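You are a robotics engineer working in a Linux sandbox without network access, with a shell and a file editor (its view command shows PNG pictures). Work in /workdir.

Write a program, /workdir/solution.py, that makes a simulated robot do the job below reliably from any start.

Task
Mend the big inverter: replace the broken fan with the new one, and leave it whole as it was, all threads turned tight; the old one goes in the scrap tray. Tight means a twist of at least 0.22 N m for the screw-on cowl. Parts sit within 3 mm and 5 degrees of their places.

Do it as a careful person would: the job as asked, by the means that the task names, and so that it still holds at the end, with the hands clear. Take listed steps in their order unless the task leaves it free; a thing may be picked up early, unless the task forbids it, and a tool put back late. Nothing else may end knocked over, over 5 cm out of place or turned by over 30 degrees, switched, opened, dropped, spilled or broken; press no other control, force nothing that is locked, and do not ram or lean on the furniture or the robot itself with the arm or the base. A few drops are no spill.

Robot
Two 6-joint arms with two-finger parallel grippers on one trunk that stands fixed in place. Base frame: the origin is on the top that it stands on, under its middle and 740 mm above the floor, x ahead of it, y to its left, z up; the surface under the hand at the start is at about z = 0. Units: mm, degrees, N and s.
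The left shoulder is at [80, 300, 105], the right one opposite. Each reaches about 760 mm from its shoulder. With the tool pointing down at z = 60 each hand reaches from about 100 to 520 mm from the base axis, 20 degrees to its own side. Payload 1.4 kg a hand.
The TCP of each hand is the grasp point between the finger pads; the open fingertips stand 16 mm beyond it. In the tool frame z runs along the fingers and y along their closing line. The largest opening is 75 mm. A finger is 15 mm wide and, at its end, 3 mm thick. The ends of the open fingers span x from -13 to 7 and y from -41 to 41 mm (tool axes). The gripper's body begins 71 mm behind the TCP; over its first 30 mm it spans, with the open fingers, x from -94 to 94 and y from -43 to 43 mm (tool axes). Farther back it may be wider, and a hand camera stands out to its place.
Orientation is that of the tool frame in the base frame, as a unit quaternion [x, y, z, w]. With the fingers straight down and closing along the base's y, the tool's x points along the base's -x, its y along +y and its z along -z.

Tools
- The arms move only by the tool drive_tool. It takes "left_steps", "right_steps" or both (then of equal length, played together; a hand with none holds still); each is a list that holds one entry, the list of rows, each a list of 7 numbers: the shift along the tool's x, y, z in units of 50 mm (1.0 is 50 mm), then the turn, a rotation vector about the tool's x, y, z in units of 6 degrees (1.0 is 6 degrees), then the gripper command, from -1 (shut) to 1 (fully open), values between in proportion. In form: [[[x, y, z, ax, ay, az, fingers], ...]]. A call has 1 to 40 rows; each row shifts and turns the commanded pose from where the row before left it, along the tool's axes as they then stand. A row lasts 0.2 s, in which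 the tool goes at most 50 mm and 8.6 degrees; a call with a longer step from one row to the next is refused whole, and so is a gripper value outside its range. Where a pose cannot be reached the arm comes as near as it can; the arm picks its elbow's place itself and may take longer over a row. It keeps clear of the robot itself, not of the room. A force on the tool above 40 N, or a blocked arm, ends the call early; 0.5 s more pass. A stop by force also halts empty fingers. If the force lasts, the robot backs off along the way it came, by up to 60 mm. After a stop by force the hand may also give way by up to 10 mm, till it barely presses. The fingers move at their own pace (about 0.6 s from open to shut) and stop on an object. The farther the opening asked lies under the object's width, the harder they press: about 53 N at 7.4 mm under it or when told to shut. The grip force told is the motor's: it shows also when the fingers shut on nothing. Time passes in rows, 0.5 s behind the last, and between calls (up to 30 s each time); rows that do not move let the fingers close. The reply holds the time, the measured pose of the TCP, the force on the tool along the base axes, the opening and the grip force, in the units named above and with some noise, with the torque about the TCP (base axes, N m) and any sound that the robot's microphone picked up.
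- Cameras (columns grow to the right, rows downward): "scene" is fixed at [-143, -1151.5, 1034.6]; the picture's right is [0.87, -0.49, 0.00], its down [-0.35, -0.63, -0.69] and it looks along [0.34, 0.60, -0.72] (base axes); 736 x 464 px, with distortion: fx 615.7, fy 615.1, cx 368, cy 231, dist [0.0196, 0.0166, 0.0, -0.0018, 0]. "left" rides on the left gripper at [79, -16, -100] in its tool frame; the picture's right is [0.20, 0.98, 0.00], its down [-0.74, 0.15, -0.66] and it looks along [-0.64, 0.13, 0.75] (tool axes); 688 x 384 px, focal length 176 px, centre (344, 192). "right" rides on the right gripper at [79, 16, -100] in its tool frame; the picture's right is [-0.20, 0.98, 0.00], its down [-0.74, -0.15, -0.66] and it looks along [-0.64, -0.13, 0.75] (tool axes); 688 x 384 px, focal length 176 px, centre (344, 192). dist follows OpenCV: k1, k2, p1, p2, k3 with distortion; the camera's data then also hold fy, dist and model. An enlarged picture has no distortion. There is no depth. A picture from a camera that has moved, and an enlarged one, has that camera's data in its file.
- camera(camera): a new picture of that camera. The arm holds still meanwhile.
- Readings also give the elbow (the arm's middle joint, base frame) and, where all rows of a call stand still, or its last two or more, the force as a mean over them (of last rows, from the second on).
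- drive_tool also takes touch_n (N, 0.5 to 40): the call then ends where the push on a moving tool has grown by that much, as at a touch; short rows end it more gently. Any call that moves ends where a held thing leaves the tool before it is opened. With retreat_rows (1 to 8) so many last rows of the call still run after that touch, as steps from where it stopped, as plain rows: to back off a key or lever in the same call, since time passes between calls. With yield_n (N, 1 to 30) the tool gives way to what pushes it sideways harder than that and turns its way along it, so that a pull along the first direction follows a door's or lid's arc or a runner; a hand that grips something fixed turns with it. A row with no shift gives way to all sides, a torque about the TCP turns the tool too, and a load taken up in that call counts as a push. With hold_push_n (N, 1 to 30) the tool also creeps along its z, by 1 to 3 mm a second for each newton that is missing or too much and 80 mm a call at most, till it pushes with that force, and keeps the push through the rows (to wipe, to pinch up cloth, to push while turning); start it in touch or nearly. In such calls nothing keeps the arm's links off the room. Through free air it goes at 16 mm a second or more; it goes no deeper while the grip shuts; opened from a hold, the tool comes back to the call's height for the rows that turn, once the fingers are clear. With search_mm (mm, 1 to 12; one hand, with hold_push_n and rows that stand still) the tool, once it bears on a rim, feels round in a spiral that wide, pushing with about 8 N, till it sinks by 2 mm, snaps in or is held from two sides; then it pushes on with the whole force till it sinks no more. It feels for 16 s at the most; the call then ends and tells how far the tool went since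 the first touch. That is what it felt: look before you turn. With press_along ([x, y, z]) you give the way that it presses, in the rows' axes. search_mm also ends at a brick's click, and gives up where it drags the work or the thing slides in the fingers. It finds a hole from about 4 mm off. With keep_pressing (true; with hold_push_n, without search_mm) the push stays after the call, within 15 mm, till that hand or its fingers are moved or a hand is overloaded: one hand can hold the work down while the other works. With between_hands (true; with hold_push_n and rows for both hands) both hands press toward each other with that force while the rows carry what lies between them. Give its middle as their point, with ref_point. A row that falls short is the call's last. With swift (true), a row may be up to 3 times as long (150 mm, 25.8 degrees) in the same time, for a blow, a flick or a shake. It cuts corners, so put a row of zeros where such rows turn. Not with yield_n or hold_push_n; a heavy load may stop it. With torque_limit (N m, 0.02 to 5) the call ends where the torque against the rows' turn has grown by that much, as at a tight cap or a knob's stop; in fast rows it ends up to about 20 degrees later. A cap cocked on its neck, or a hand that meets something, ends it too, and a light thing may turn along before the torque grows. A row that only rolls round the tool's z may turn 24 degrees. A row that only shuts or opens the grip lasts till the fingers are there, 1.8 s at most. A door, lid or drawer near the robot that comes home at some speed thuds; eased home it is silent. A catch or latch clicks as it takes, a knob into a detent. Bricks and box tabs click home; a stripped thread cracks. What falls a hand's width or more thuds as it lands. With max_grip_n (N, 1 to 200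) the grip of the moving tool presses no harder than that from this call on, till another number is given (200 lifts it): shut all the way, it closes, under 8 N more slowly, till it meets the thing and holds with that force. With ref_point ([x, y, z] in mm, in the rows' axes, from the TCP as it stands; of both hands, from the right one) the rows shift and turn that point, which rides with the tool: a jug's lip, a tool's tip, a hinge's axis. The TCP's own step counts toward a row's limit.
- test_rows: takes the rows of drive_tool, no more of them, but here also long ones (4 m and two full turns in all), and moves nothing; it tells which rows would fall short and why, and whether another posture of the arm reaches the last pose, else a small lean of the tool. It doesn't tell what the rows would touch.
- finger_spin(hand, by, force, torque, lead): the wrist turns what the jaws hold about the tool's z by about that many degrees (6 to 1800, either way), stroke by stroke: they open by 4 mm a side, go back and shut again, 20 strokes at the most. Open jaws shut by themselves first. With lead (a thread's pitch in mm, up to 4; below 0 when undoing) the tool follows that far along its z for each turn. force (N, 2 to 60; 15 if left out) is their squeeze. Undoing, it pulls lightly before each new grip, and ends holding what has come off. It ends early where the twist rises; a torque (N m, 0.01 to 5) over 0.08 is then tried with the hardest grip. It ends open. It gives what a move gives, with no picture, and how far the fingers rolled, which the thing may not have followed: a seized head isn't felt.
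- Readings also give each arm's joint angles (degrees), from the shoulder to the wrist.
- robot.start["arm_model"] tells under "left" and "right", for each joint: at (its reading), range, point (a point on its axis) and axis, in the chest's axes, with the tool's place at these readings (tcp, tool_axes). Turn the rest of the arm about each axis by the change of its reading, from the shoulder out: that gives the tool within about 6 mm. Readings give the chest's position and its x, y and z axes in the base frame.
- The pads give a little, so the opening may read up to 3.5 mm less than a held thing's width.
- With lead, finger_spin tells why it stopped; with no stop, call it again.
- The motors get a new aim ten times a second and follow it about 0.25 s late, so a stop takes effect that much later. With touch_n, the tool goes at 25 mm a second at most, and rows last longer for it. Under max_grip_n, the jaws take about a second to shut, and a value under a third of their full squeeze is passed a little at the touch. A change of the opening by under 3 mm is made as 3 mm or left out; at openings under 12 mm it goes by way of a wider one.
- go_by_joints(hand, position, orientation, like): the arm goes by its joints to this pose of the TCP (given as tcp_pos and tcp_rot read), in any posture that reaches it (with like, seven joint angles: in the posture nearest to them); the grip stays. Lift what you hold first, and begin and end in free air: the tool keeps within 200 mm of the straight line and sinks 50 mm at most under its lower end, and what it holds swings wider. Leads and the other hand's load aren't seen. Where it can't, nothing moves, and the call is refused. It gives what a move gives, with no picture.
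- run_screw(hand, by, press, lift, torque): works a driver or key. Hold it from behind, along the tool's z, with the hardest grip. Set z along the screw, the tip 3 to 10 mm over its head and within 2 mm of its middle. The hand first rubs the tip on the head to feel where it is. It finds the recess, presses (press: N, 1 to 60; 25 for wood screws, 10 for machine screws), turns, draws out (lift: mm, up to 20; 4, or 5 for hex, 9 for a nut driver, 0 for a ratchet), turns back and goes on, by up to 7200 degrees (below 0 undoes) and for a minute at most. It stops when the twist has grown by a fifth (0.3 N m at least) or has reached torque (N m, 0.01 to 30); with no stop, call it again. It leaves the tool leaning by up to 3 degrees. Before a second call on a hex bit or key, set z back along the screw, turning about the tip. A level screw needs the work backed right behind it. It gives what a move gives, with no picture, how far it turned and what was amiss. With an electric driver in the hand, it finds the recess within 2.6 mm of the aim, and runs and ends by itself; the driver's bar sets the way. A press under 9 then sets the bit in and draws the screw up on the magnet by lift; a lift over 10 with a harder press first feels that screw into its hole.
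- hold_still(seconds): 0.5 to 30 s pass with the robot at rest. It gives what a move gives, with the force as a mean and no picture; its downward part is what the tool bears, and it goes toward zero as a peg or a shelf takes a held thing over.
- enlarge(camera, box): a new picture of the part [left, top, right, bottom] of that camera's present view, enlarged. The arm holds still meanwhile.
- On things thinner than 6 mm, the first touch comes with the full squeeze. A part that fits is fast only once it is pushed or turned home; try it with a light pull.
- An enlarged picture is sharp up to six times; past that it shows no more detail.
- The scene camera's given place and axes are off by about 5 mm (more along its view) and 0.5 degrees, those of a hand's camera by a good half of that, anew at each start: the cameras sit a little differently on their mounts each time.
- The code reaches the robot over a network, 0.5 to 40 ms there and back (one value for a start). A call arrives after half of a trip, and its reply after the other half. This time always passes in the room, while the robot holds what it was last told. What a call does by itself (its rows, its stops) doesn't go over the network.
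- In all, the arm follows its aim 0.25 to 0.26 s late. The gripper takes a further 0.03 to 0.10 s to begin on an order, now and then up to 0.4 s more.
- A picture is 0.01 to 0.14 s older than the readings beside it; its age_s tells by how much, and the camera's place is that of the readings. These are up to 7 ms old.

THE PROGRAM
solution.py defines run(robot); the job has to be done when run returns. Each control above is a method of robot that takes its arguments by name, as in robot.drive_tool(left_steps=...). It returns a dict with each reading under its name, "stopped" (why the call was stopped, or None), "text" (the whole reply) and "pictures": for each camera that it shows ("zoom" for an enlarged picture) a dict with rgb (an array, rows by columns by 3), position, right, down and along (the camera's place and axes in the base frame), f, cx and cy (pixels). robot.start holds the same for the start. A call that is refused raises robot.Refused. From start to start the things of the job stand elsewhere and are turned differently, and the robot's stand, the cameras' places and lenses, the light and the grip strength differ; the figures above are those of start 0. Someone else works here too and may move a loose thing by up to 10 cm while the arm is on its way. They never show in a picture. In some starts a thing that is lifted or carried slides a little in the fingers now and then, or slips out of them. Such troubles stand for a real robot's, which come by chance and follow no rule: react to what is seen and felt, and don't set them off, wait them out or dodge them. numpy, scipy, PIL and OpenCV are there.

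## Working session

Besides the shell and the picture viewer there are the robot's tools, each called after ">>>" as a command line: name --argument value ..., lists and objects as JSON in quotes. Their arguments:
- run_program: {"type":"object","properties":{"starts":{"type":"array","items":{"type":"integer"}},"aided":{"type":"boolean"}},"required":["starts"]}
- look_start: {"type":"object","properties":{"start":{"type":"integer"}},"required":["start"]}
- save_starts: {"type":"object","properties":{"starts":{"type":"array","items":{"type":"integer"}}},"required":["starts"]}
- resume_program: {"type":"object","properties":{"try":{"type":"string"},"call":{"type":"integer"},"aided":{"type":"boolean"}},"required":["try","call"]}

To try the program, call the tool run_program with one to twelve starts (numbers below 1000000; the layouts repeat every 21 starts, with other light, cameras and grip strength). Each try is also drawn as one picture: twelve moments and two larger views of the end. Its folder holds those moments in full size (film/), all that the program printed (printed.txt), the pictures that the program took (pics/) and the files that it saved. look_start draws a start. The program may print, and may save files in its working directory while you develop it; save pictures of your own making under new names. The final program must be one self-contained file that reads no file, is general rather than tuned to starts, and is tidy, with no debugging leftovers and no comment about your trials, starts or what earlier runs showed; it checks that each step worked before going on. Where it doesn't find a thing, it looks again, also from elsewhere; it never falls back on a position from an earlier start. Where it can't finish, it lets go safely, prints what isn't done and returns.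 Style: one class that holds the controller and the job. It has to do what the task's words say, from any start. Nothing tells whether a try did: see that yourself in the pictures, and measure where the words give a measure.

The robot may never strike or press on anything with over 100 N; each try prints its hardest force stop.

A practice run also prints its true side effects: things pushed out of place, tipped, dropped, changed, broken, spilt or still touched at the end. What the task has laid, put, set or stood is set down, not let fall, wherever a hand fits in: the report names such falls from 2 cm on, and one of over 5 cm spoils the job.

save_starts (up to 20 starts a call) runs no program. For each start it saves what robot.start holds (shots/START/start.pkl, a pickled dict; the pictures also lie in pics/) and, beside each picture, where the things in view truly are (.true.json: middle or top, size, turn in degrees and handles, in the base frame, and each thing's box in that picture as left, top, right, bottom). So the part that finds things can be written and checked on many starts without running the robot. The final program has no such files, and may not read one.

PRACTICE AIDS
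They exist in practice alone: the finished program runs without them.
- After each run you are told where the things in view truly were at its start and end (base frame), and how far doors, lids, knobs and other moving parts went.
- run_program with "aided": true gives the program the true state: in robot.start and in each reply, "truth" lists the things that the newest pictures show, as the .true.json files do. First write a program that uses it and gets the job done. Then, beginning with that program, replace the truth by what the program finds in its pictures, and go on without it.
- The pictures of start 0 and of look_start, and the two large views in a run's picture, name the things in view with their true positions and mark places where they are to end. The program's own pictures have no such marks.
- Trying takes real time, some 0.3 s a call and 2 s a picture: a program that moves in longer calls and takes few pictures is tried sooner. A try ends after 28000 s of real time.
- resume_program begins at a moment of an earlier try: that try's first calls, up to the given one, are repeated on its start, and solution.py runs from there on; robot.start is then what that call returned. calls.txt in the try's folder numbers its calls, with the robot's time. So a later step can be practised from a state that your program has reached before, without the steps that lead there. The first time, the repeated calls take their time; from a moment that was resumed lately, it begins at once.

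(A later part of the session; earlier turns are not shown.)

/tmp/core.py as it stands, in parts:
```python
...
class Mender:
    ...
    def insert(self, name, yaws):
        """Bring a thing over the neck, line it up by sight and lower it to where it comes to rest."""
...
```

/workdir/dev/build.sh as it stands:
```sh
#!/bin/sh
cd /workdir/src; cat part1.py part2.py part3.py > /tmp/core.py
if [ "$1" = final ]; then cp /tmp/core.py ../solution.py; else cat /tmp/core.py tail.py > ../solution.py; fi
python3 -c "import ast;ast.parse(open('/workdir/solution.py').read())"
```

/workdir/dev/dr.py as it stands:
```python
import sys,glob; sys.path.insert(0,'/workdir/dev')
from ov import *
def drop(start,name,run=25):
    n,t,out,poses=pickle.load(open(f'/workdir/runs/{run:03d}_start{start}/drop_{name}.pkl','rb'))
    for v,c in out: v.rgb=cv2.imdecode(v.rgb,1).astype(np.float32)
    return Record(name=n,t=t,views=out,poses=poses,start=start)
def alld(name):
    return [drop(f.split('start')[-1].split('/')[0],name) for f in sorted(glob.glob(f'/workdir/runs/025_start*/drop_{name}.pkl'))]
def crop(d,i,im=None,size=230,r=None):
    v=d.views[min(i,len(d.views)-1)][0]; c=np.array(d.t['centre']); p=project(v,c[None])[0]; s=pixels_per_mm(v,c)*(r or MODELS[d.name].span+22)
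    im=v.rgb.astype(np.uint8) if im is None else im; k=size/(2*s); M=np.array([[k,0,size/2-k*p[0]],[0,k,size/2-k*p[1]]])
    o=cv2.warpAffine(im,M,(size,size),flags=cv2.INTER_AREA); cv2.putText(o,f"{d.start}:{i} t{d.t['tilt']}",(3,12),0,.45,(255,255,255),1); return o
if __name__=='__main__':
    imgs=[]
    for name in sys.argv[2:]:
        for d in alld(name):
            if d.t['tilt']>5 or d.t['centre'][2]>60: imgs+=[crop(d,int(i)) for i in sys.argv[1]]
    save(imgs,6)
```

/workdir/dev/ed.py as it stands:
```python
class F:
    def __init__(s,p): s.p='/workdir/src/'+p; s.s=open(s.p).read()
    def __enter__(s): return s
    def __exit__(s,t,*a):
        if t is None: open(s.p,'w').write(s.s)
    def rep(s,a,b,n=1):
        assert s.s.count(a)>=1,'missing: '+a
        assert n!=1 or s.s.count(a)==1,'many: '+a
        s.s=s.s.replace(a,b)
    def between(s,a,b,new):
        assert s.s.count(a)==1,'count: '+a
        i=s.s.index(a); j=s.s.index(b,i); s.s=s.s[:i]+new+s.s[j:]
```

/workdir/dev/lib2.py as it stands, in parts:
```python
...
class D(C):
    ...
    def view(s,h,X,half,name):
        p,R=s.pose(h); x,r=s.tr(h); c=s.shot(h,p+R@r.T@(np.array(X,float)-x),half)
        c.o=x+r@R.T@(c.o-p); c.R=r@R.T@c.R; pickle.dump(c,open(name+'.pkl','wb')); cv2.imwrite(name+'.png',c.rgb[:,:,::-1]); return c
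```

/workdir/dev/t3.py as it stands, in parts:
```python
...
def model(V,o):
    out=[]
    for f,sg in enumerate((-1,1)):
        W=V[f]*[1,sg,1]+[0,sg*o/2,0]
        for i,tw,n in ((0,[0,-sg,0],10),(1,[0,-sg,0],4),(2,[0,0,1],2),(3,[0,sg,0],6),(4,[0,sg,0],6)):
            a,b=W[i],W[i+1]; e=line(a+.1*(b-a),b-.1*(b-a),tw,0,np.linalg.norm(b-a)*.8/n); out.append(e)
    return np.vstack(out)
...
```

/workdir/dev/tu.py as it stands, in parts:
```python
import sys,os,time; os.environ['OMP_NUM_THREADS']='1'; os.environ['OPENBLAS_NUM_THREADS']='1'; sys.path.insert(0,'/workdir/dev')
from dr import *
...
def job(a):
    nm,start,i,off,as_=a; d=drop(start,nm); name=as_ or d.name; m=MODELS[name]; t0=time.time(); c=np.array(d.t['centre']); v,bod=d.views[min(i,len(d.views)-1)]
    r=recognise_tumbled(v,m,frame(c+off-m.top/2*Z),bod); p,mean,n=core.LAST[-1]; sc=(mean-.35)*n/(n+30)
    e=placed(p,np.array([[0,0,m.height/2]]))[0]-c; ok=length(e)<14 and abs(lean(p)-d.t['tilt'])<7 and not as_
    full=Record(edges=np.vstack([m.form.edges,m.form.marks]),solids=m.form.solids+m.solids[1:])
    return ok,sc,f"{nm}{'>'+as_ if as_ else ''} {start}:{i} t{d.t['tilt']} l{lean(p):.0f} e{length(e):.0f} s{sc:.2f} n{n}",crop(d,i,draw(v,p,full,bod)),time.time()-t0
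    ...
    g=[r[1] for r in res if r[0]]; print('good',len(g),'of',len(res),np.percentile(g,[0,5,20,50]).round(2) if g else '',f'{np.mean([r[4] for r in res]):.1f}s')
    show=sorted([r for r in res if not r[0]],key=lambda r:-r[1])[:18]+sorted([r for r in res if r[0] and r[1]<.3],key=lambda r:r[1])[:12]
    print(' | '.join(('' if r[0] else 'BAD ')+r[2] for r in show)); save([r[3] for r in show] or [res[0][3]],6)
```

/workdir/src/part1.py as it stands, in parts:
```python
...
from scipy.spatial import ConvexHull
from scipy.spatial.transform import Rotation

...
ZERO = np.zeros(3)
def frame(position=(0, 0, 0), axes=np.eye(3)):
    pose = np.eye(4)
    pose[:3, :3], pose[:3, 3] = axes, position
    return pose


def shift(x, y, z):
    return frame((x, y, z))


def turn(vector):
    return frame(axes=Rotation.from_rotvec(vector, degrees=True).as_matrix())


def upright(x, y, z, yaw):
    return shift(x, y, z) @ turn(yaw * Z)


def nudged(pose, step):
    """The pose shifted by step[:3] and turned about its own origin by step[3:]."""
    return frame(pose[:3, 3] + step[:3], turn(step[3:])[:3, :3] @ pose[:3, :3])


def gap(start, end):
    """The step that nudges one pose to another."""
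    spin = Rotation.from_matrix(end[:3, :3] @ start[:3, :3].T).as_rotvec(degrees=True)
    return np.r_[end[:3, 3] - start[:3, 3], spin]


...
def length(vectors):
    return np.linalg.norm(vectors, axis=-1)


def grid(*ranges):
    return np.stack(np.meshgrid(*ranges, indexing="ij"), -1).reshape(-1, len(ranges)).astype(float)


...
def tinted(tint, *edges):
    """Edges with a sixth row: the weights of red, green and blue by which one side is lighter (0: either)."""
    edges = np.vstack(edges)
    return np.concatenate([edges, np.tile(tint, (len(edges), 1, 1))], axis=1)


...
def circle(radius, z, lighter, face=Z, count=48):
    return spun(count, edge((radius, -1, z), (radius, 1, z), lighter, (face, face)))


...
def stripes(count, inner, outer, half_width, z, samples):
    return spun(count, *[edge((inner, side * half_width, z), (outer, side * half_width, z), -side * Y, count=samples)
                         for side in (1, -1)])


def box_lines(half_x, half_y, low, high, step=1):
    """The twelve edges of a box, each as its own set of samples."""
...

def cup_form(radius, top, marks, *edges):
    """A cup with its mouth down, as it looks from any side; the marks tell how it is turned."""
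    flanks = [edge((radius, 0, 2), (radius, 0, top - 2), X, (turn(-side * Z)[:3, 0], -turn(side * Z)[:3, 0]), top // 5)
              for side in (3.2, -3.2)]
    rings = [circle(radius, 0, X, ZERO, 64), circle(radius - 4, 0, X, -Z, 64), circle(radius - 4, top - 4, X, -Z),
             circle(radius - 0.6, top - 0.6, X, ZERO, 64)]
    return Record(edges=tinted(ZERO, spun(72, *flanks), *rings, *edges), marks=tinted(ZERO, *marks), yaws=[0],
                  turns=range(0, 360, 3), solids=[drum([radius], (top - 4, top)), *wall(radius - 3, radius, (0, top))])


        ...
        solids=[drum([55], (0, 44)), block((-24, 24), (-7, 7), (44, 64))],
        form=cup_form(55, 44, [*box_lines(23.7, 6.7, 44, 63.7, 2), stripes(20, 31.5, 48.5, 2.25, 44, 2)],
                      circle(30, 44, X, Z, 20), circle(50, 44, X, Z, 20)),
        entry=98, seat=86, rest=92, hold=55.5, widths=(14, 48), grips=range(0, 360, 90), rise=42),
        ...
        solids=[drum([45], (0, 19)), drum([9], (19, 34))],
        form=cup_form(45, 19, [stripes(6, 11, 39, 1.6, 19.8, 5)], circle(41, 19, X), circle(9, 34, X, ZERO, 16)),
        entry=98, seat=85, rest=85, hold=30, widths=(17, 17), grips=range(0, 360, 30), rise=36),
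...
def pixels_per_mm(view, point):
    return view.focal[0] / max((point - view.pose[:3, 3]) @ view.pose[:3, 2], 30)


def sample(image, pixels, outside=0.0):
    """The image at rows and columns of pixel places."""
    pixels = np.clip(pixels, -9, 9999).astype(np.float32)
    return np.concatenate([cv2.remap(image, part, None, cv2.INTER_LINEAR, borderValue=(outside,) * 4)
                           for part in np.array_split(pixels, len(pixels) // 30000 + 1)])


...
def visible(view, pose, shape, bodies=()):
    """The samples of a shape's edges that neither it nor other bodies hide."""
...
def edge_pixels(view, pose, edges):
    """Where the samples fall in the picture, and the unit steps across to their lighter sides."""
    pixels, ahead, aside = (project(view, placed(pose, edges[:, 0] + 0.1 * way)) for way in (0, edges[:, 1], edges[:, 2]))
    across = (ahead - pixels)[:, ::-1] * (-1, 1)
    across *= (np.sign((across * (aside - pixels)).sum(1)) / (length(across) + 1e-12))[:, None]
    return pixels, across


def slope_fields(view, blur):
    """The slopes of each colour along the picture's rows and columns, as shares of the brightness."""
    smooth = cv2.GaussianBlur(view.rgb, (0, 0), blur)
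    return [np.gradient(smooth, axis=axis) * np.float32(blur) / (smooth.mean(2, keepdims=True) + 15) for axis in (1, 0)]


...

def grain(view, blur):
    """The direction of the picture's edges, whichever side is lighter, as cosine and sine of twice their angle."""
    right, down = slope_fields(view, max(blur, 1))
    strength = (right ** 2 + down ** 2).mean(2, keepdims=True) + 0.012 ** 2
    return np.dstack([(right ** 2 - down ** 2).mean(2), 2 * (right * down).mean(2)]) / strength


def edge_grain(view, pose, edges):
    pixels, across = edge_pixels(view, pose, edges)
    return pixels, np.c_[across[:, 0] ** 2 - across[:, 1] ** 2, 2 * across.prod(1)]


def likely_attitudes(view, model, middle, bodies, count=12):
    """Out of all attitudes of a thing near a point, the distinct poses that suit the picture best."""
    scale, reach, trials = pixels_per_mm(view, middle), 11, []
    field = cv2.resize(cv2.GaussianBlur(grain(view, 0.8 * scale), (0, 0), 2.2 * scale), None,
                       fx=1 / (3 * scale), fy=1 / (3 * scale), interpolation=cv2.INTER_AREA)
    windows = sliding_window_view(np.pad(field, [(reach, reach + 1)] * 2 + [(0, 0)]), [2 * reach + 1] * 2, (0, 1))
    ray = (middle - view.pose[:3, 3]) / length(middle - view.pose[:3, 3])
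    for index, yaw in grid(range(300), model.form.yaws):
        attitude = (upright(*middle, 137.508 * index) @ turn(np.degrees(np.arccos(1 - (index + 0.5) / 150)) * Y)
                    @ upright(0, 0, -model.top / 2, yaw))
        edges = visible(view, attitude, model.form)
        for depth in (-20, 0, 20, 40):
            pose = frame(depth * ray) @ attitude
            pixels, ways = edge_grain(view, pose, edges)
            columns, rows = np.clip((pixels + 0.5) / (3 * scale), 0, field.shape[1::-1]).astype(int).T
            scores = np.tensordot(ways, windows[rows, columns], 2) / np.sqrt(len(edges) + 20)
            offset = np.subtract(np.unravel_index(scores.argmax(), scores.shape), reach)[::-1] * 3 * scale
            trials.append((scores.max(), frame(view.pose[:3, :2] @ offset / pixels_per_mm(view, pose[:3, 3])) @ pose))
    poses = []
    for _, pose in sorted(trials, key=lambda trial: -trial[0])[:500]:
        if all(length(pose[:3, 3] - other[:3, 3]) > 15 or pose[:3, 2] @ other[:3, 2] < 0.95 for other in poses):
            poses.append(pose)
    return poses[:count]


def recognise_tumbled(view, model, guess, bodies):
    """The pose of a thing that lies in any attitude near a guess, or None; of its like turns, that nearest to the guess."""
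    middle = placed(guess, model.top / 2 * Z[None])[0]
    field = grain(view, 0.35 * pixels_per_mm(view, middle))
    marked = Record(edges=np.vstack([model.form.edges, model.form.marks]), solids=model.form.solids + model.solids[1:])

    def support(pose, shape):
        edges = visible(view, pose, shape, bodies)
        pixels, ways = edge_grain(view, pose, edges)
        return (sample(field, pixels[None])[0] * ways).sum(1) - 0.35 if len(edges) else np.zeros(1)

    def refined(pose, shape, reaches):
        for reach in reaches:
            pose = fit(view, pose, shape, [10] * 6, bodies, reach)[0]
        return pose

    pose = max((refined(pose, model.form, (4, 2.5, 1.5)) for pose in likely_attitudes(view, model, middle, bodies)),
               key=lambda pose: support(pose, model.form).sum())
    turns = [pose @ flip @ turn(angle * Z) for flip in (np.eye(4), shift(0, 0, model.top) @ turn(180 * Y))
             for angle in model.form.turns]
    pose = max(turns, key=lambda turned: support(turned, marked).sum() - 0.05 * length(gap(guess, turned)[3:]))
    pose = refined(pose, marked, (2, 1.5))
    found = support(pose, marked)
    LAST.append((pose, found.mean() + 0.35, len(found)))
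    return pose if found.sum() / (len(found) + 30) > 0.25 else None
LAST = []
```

View /workdir/pics/a.png

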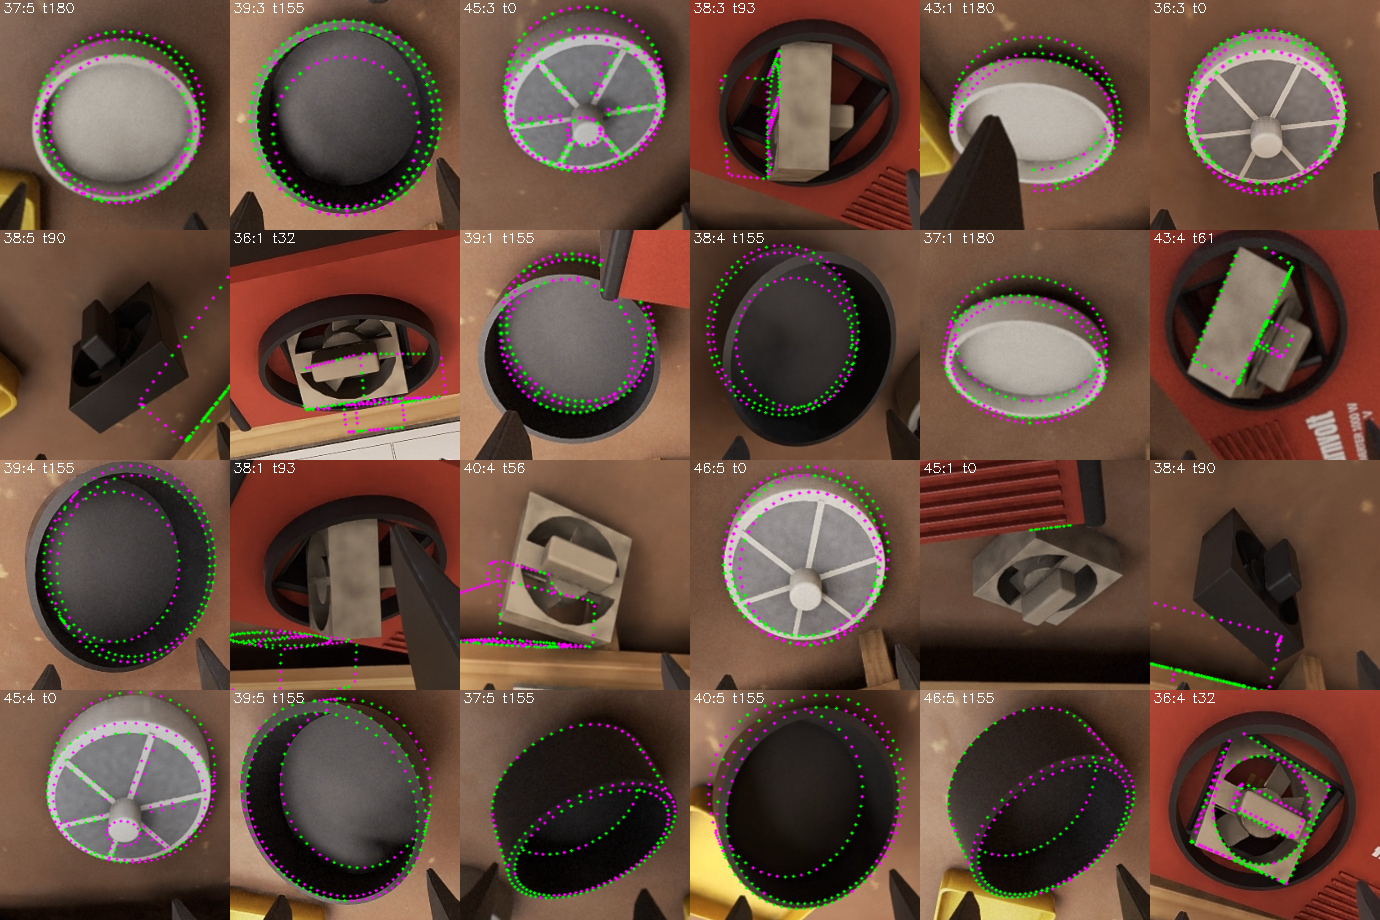

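```bash
cd /workdir; cat > /tmp/e.py <<'E'
import sys; sys.path.insert(0,'/workdir/dev')
from ed import F
with F('part1.py') as f:
    f.between('def grain(','def recognise_tumbled','''def grain(view, blur):
    """The direction of the picture's sharp edges, whichever side is lighter, as cosine and sine of twice their angle."""
    blur = max(blur, 1)
    right, down = (fine - HP * broad / 3 for fine, broad in zip(slope_fields(view, blur), slope_fields(view, 3 * blur)))
    strength = (right ** 2 + down ** 2).mean(2, keepdims=True) + SOFT ** 2
    return np.dstack([(right ** 2 - down ** 2).mean(2), 2 * (right * down).mean(2)]) / strength


def edge_grain(view, pose, edges):
    """Where the samples fall in the picture, the grain they should find there, and weights that undo their crowding."""
    pixels, across = edge_pixels(view, pose, edges)
    apart = cdist(pixels, pixels) / pixels_per_mm(view, pose[:3, 3])
    return pixels, np.c_[across[:, 0] ** 2 - across[:, 1] ** 2, 2 * across.prod(1)], 1 / np.maximum(1 - apart / 5, 0).sum(1)


def likely_attitudes(view, model, middle, bodies):
    """Out of all attitudes of a thing near a point, the distinct poses that suit the picture best."""
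    scale, reach, trials = pixels_per_mm(view, middle), 11, []
    field = cv2.resize(cv2.GaussianBlur(grain(view, CB * scale), (0, 0), COARSE * scale), None,
                       fx=1 / (3 * scale), fy=1 / (3 * scale), interpolation=cv2.INTER_AREA)
    windows = sliding_window_view(np.pad(field, [(reach, reach + 1)] * 2 + [(0, 0)]), [2 * reach + 1] * 2, (0, 1))
    ray = (middle - view.pose[:3, 3]) / length(middle - view.pose[:3, 3])
    for index, yaw in grid(range(DIRS), model.form.yaws):
        attitude = (upright(*middle, 137.508 * index) @ turn(np.degrees(np.arccos(1 - (2 * index + 1) / DIRS)) * Y)
                    @ upright(0, 0, -model.top / 2, yaw))
        edges = visible(view, attitude, model.form)
        for depth in DEPTHS:
            pose = frame(depth * ray) @ attitude
            pixels, ways, weights = edge_grain(view, pose, edges)
            columns, rows = np.clip((pixels + 0.5) / (3 * scale), 0, field.shape[1::-1]).astype(int).T
            scores = np.tensordot(ways * weights[:, None], windows[rows, columns], 2) / np.sqrt(weights.sum() + 10)
            offset = np.subtract(np.unravel_index(scores.argmax(), scores.shape), reach)[::-1] * 3 * scale
            trials.append((scores.max(), frame(view.pose[:3, :2] @ offset / pixels_per_mm(view, pose[:3, 3])) @ pose))
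    poses = []
    for _, pose in sorted(trials, key=lambda trial: -trial[0])[:500]:
        if all(length(pose[:3, 3] - other[:3, 3]) > 15 or pose[:3, 2] @ other[:3, 2] < 0.95 for other in poses):
            poses.append(pose)
    return poses[:KEEP]


''')
    f.rep('''        pixels, ways = edge_grain(view, pose, edges)
        return (sample(field, pixels[None])[0] * ways).sum(1) - 0.35 if len(edges) else np.zeros(1)
''','''        if len(edges) == 0:
            return 0.0, 0.0
        pixels, ways, weights = edge_grain(view, pose, edges)
        return weights @ ((sample(field, pixels[None])[0] * ways).sum(1) - BASE), weights.sum()
''')
    f.rep('support(pose, model.form).sum()','support(pose, model.form)[0]')
    f.rep('support(turned, marked).sum() - 0.05','support(turned, marked)[0] - 0.03')
    f.rep('(4, 2.5, 1.5)','REACHES')
    f.between('    found = support(pose, marked)','LAST = []','''    total, weight = support(pose, marked)
    LAST.append((pose, total / weight + BASE if weight else 0, weight))
    return pose if total / (weight + 20) > 0.25 else None
HP, SOFT, CB, COARSE, DIRS, DEPTHS, KEEP, BASE, REACHES = 1, 0.012, 0.8, 2.2, 300, (-20, 0, 20, 40), 12, 0.3, (4, 2.5, 1.5)
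''')
    f.rep('from scipy.spatial.transform','from scipy.spatial.distance import cdist\nfrom scipy.spatial.transform')
E
python3 /tmp/e.py; dev/build.sh; sed -i 's/sc=(mean-.35)\*n\/(n+30)/sc=mean*n\/(n+20)/; s/n{n}"/n{n:.0f}"/; s/r\[1\]<.3\]/r[1]<.45]/; s/^def job/for k,v in os.environ.items():\n    if k.startswith("P_"): setattr(core,k[2:],eval(v))\ndef job/' dev/tu.py
timeout 570 python3 dev/tu.py 14 oldfan newfan cowl filter
```

```text
good 82 of 92 [0.37 0.48 0.57 0.66] 3.4s
BAD filter 36:4 t0 l135 e10 s0.62 n117 | BAD filter 41:4 t0 l127 e14 s0.62 n114 | BAD cowl 39:1 t155 l151 e19 s0.58 n131 | BAD oldfan 36:1 t32 l107 e21 s0.57 n69 | BAD newfan 42:1 t0 l12 e22 s0.31 n64 | BAD cowl 42:4 t0 l88 e16 s0.30 n114 | BAD newfan 37:4 t127 l131 e32 s0.24 n67 | BAD oldfan 45:1 t0 l40 e45 s0.17 n17 | BAD filter 46:1 t0 l27 e41 s0.09 n3 | BAD newfan 37:1 t127 l50 e49 s0.00 n0 | cowl 45:4 t155 l151 e11 s0.37 n93 | cowl 41:4 t0 l4 e3 s0.44 n224 | oldfan 38:1 t93 l91 e7 s0.45 n53
```

```bash
cd /workdir; cat > /tmp/e.py <<'E'
import sys; sys.path.insert(0,'/workdir/dev')
from ed import F
with F('part1.py') as f:
    f.between('    pose = max((refined(pose, model.form','    total, weight = support','''    def by_marks(pose):
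        turns = [pose @ flip @ turn(angle * Z) for flip in (np.eye(4), shift(0, 0, model.top) @ turn(180 * Y))
                 for angle in model.form.turns]
        return max(turns, key=lambda turned: support(turned, marked)[0] - 0.03 * length(gap(guess, turned)[3:]))

    poses = [refined(pose, model.form, REACHES) for pose in [guess, *likely_attitudes(view, model, middle, bodies)]]
    poses.sort(key=lambda pose: -support(pose, model.form)[0])
    pose = max((refined(by_marks(pose), marked, (2.5, 1.5)) for pose in poses[:TOP]), key=lambda pose: support(pose, marked)[0])
''')
    f.rep('HP, SOFT,','TOP = 5\nHP, SOFT,')
    f.rep('''def cup_form(radius, top, marks, *edges):''','''def cup_form(radius, top, yaws, marks, *edges):''')
    f.rep('marks=tinted(ZERO, *marks), yaws=[0],','marks=tinted(ZERO, *marks), yaws=yaws,')
    f.rep('turns=range(0, 360, 3)','turns=range(0, 360, 6)')
    f.rep('''cup_form(55, 44, [*box_lines(23.7, 6.7, 44, 63.7, 2), stripes(20, 31.5, 48.5, 2.25, 44, 2)],
                      circle(30, 44, X, Z, 20), circle(50, 44, X, Z, 20)),''','''cup_form(55, 44, (0, 6, 12), box_lines(23.7, 6.7, 44, 63.7, 2), stripes(20, 31.5, 48.5, 2.25, 44, 3)),''')
    f.rep('''cup_form(45, 19, [stripes(6, 11, 39, 1.6, 19.8, 5)], circle(41, 19, X), circle(9, 34, X, ZERO, 16)),''','''cup_form(45, 19, (0, 15, 30, 45), [circle(9, 34, X, ZERO, 16)], stripes(6, 11, 39, 1.6, 19.8, 5), circle(41, 19, X)),''')
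E
python3 /tmp/e.py; dev/build.sh; P_DEPTHS="(-14,0,14,28)" timeout 570 python3 dev/tu.py 14 oldfan newfan cowl filter
```

```text
good 84 of 92 [0.29 0.5  0.59 0.66] 5.9s
BAD cowl 39:1 t155 l150 e20 s0.59 n131 | BAD filter 41:4 t0 l14 e7 s0.56 n153 | BAD cowl 42:4 t0 l18 e16 s0.35 n236 | BAD newfan 42:1 t0 l133 e29 s0.28 n41 | BAD cowl 37:1 t155 l145 e14 s0.28 n96 | BAD newfan 37:4 t127 l129 e26 s0.28 n65 | BAD oldfan 45:1 t0 l140 e56 s0.24 n8 | BAD newfan 37:1 t127 l34 e19 s0.13 n6 | cowl 45:4 t155 l153 e13 s0.29 n104 | filter 46:1 t0 l7 e8 s0.34 n60
```

View /workdir/pics/a.png

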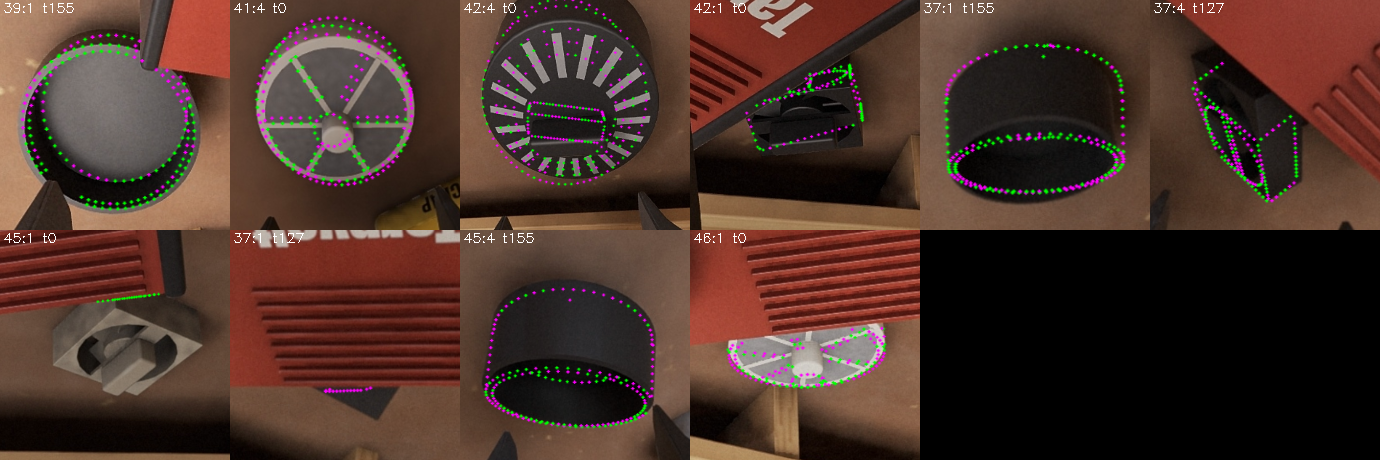

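```bash
cd /workdir; cat > /tmp/e.py <<'E'
import sys; sys.path.insert(0,'/workdir/dev')
from ed import F
with F('part1.py') as f:
    f.between('    poses = [refined(pose, model.form, REACHES)','    total, weight = support','''    def ranked(poses, shape):
        return sorted((refined(pose, shape, REACHES) for pose in poses), key=lambda pose: -support(pose, shape)[0])

    poses = ranked([guess, *likely_attitudes(view, model, middle, bodies)], model.form)
    pose = ranked(map(by_marks, poses[:TOP]), marked)[0]
    for steps in np.random.default_rng(0).normal(0, JOG, (ROUNDS, 10, 6)):
        pose = ranked([pose, *(nudged(pose, step) for step in steps)], marked)[0]
    pose = by_marks(pose)
''')
    f.rep('TOP = 5','TOP, JOG, ROUNDS = 5, 4, 4')
    f.rep('(-20, 0, 20, 40), 12','(-16, 0, 16, 32), 12')
    f.rep('likely_attitudes(view, model, middle, bodies)','likely_attitudes(view, model, middle)',0)
E
python3 /tmp/e.py; dev/build.sh; timeout 570 python3 dev/tu.py 15 oldfan newfan cowl filter
```

```text
good 85 of 92 [0.46 0.54 0.6  0.67] 9.0s
BAD oldfan 36:1 t32 l107 e21 s0.57 n69 | BAD cowl 41:5 t0 l12 e4 s0.45 n237 | BAD newfan 43:1 t146 l145 e26 s0.43 n37 | BAD newfan 37:5 t127 l51 e20 s0.40 n37 | BAD oldfan 38:5 t93 l72 e44 s0.38 n96 | BAD oldfan 45:1 t0 l40 e44 s0.31 n22 | BAD newfan 37:1 t127 l56 e7 s0.15 n6
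```

```bash
cd /workdir; timeout 570 python3 dev/tu.py 1 "oldfan>cowl" "newfan>filter" "cowl>new fan" "filter>old fan" "cowl>filter" "filter>cowl" | cut -c1-900
```

```text
good 0 of 69  9.8s
BAD oldfan>cowl 36:1 t32 l179 e40 s0.57 n50 | BAD filter>cowl 46:1 t0 l68 e71 s0.53 n27 | BAD cowl>filter 38:1 t155 l127 e8 s0.46 n98 | BAD filter>cowl 36:1 t0 l158 e44 s0.44 n119 | BAD oldfan>cowl 47:1 t43 l124 e23 s0.44 n63 | BAD filter>cowl 47:1 t59 l112 e68 s0.44 n140 | BAD newfan>filter 39:1 t38 l169 e18 s0.43 n108 | BAD filter>cowl 44:1 t27 l147 e95 s0.43 n116 | BAD cowl>filter 44:1 t155 l35 e45 s0.43 n48 | BAD filter>cowl 45:1 t0 l180 e85 s0.42 n112 | BAD cowl>filter 39:1 t155 l126 e17 s0.42 n96 | BAD filter>cowl 40:1 t180 l172 e44 s0.42 n141 | BAD oldfan>cowl 46:1 t0 l98 e57 s0.41 n79 | BAD filter>cowl 41:1 t0 l162 e61 s0.41 n150 | BAD newfan>filter 45:1 t0 l136 e58 s0.41 n46 | BAD cowl>filter 47:1 t0 l155 e28 s0.41 n97 | BAD filter>cowl 42:1 t0 l69 e67 s0.41 n114 | BAD cowl>filter 36:1 t0 l41 e69 s0.40 n65
```

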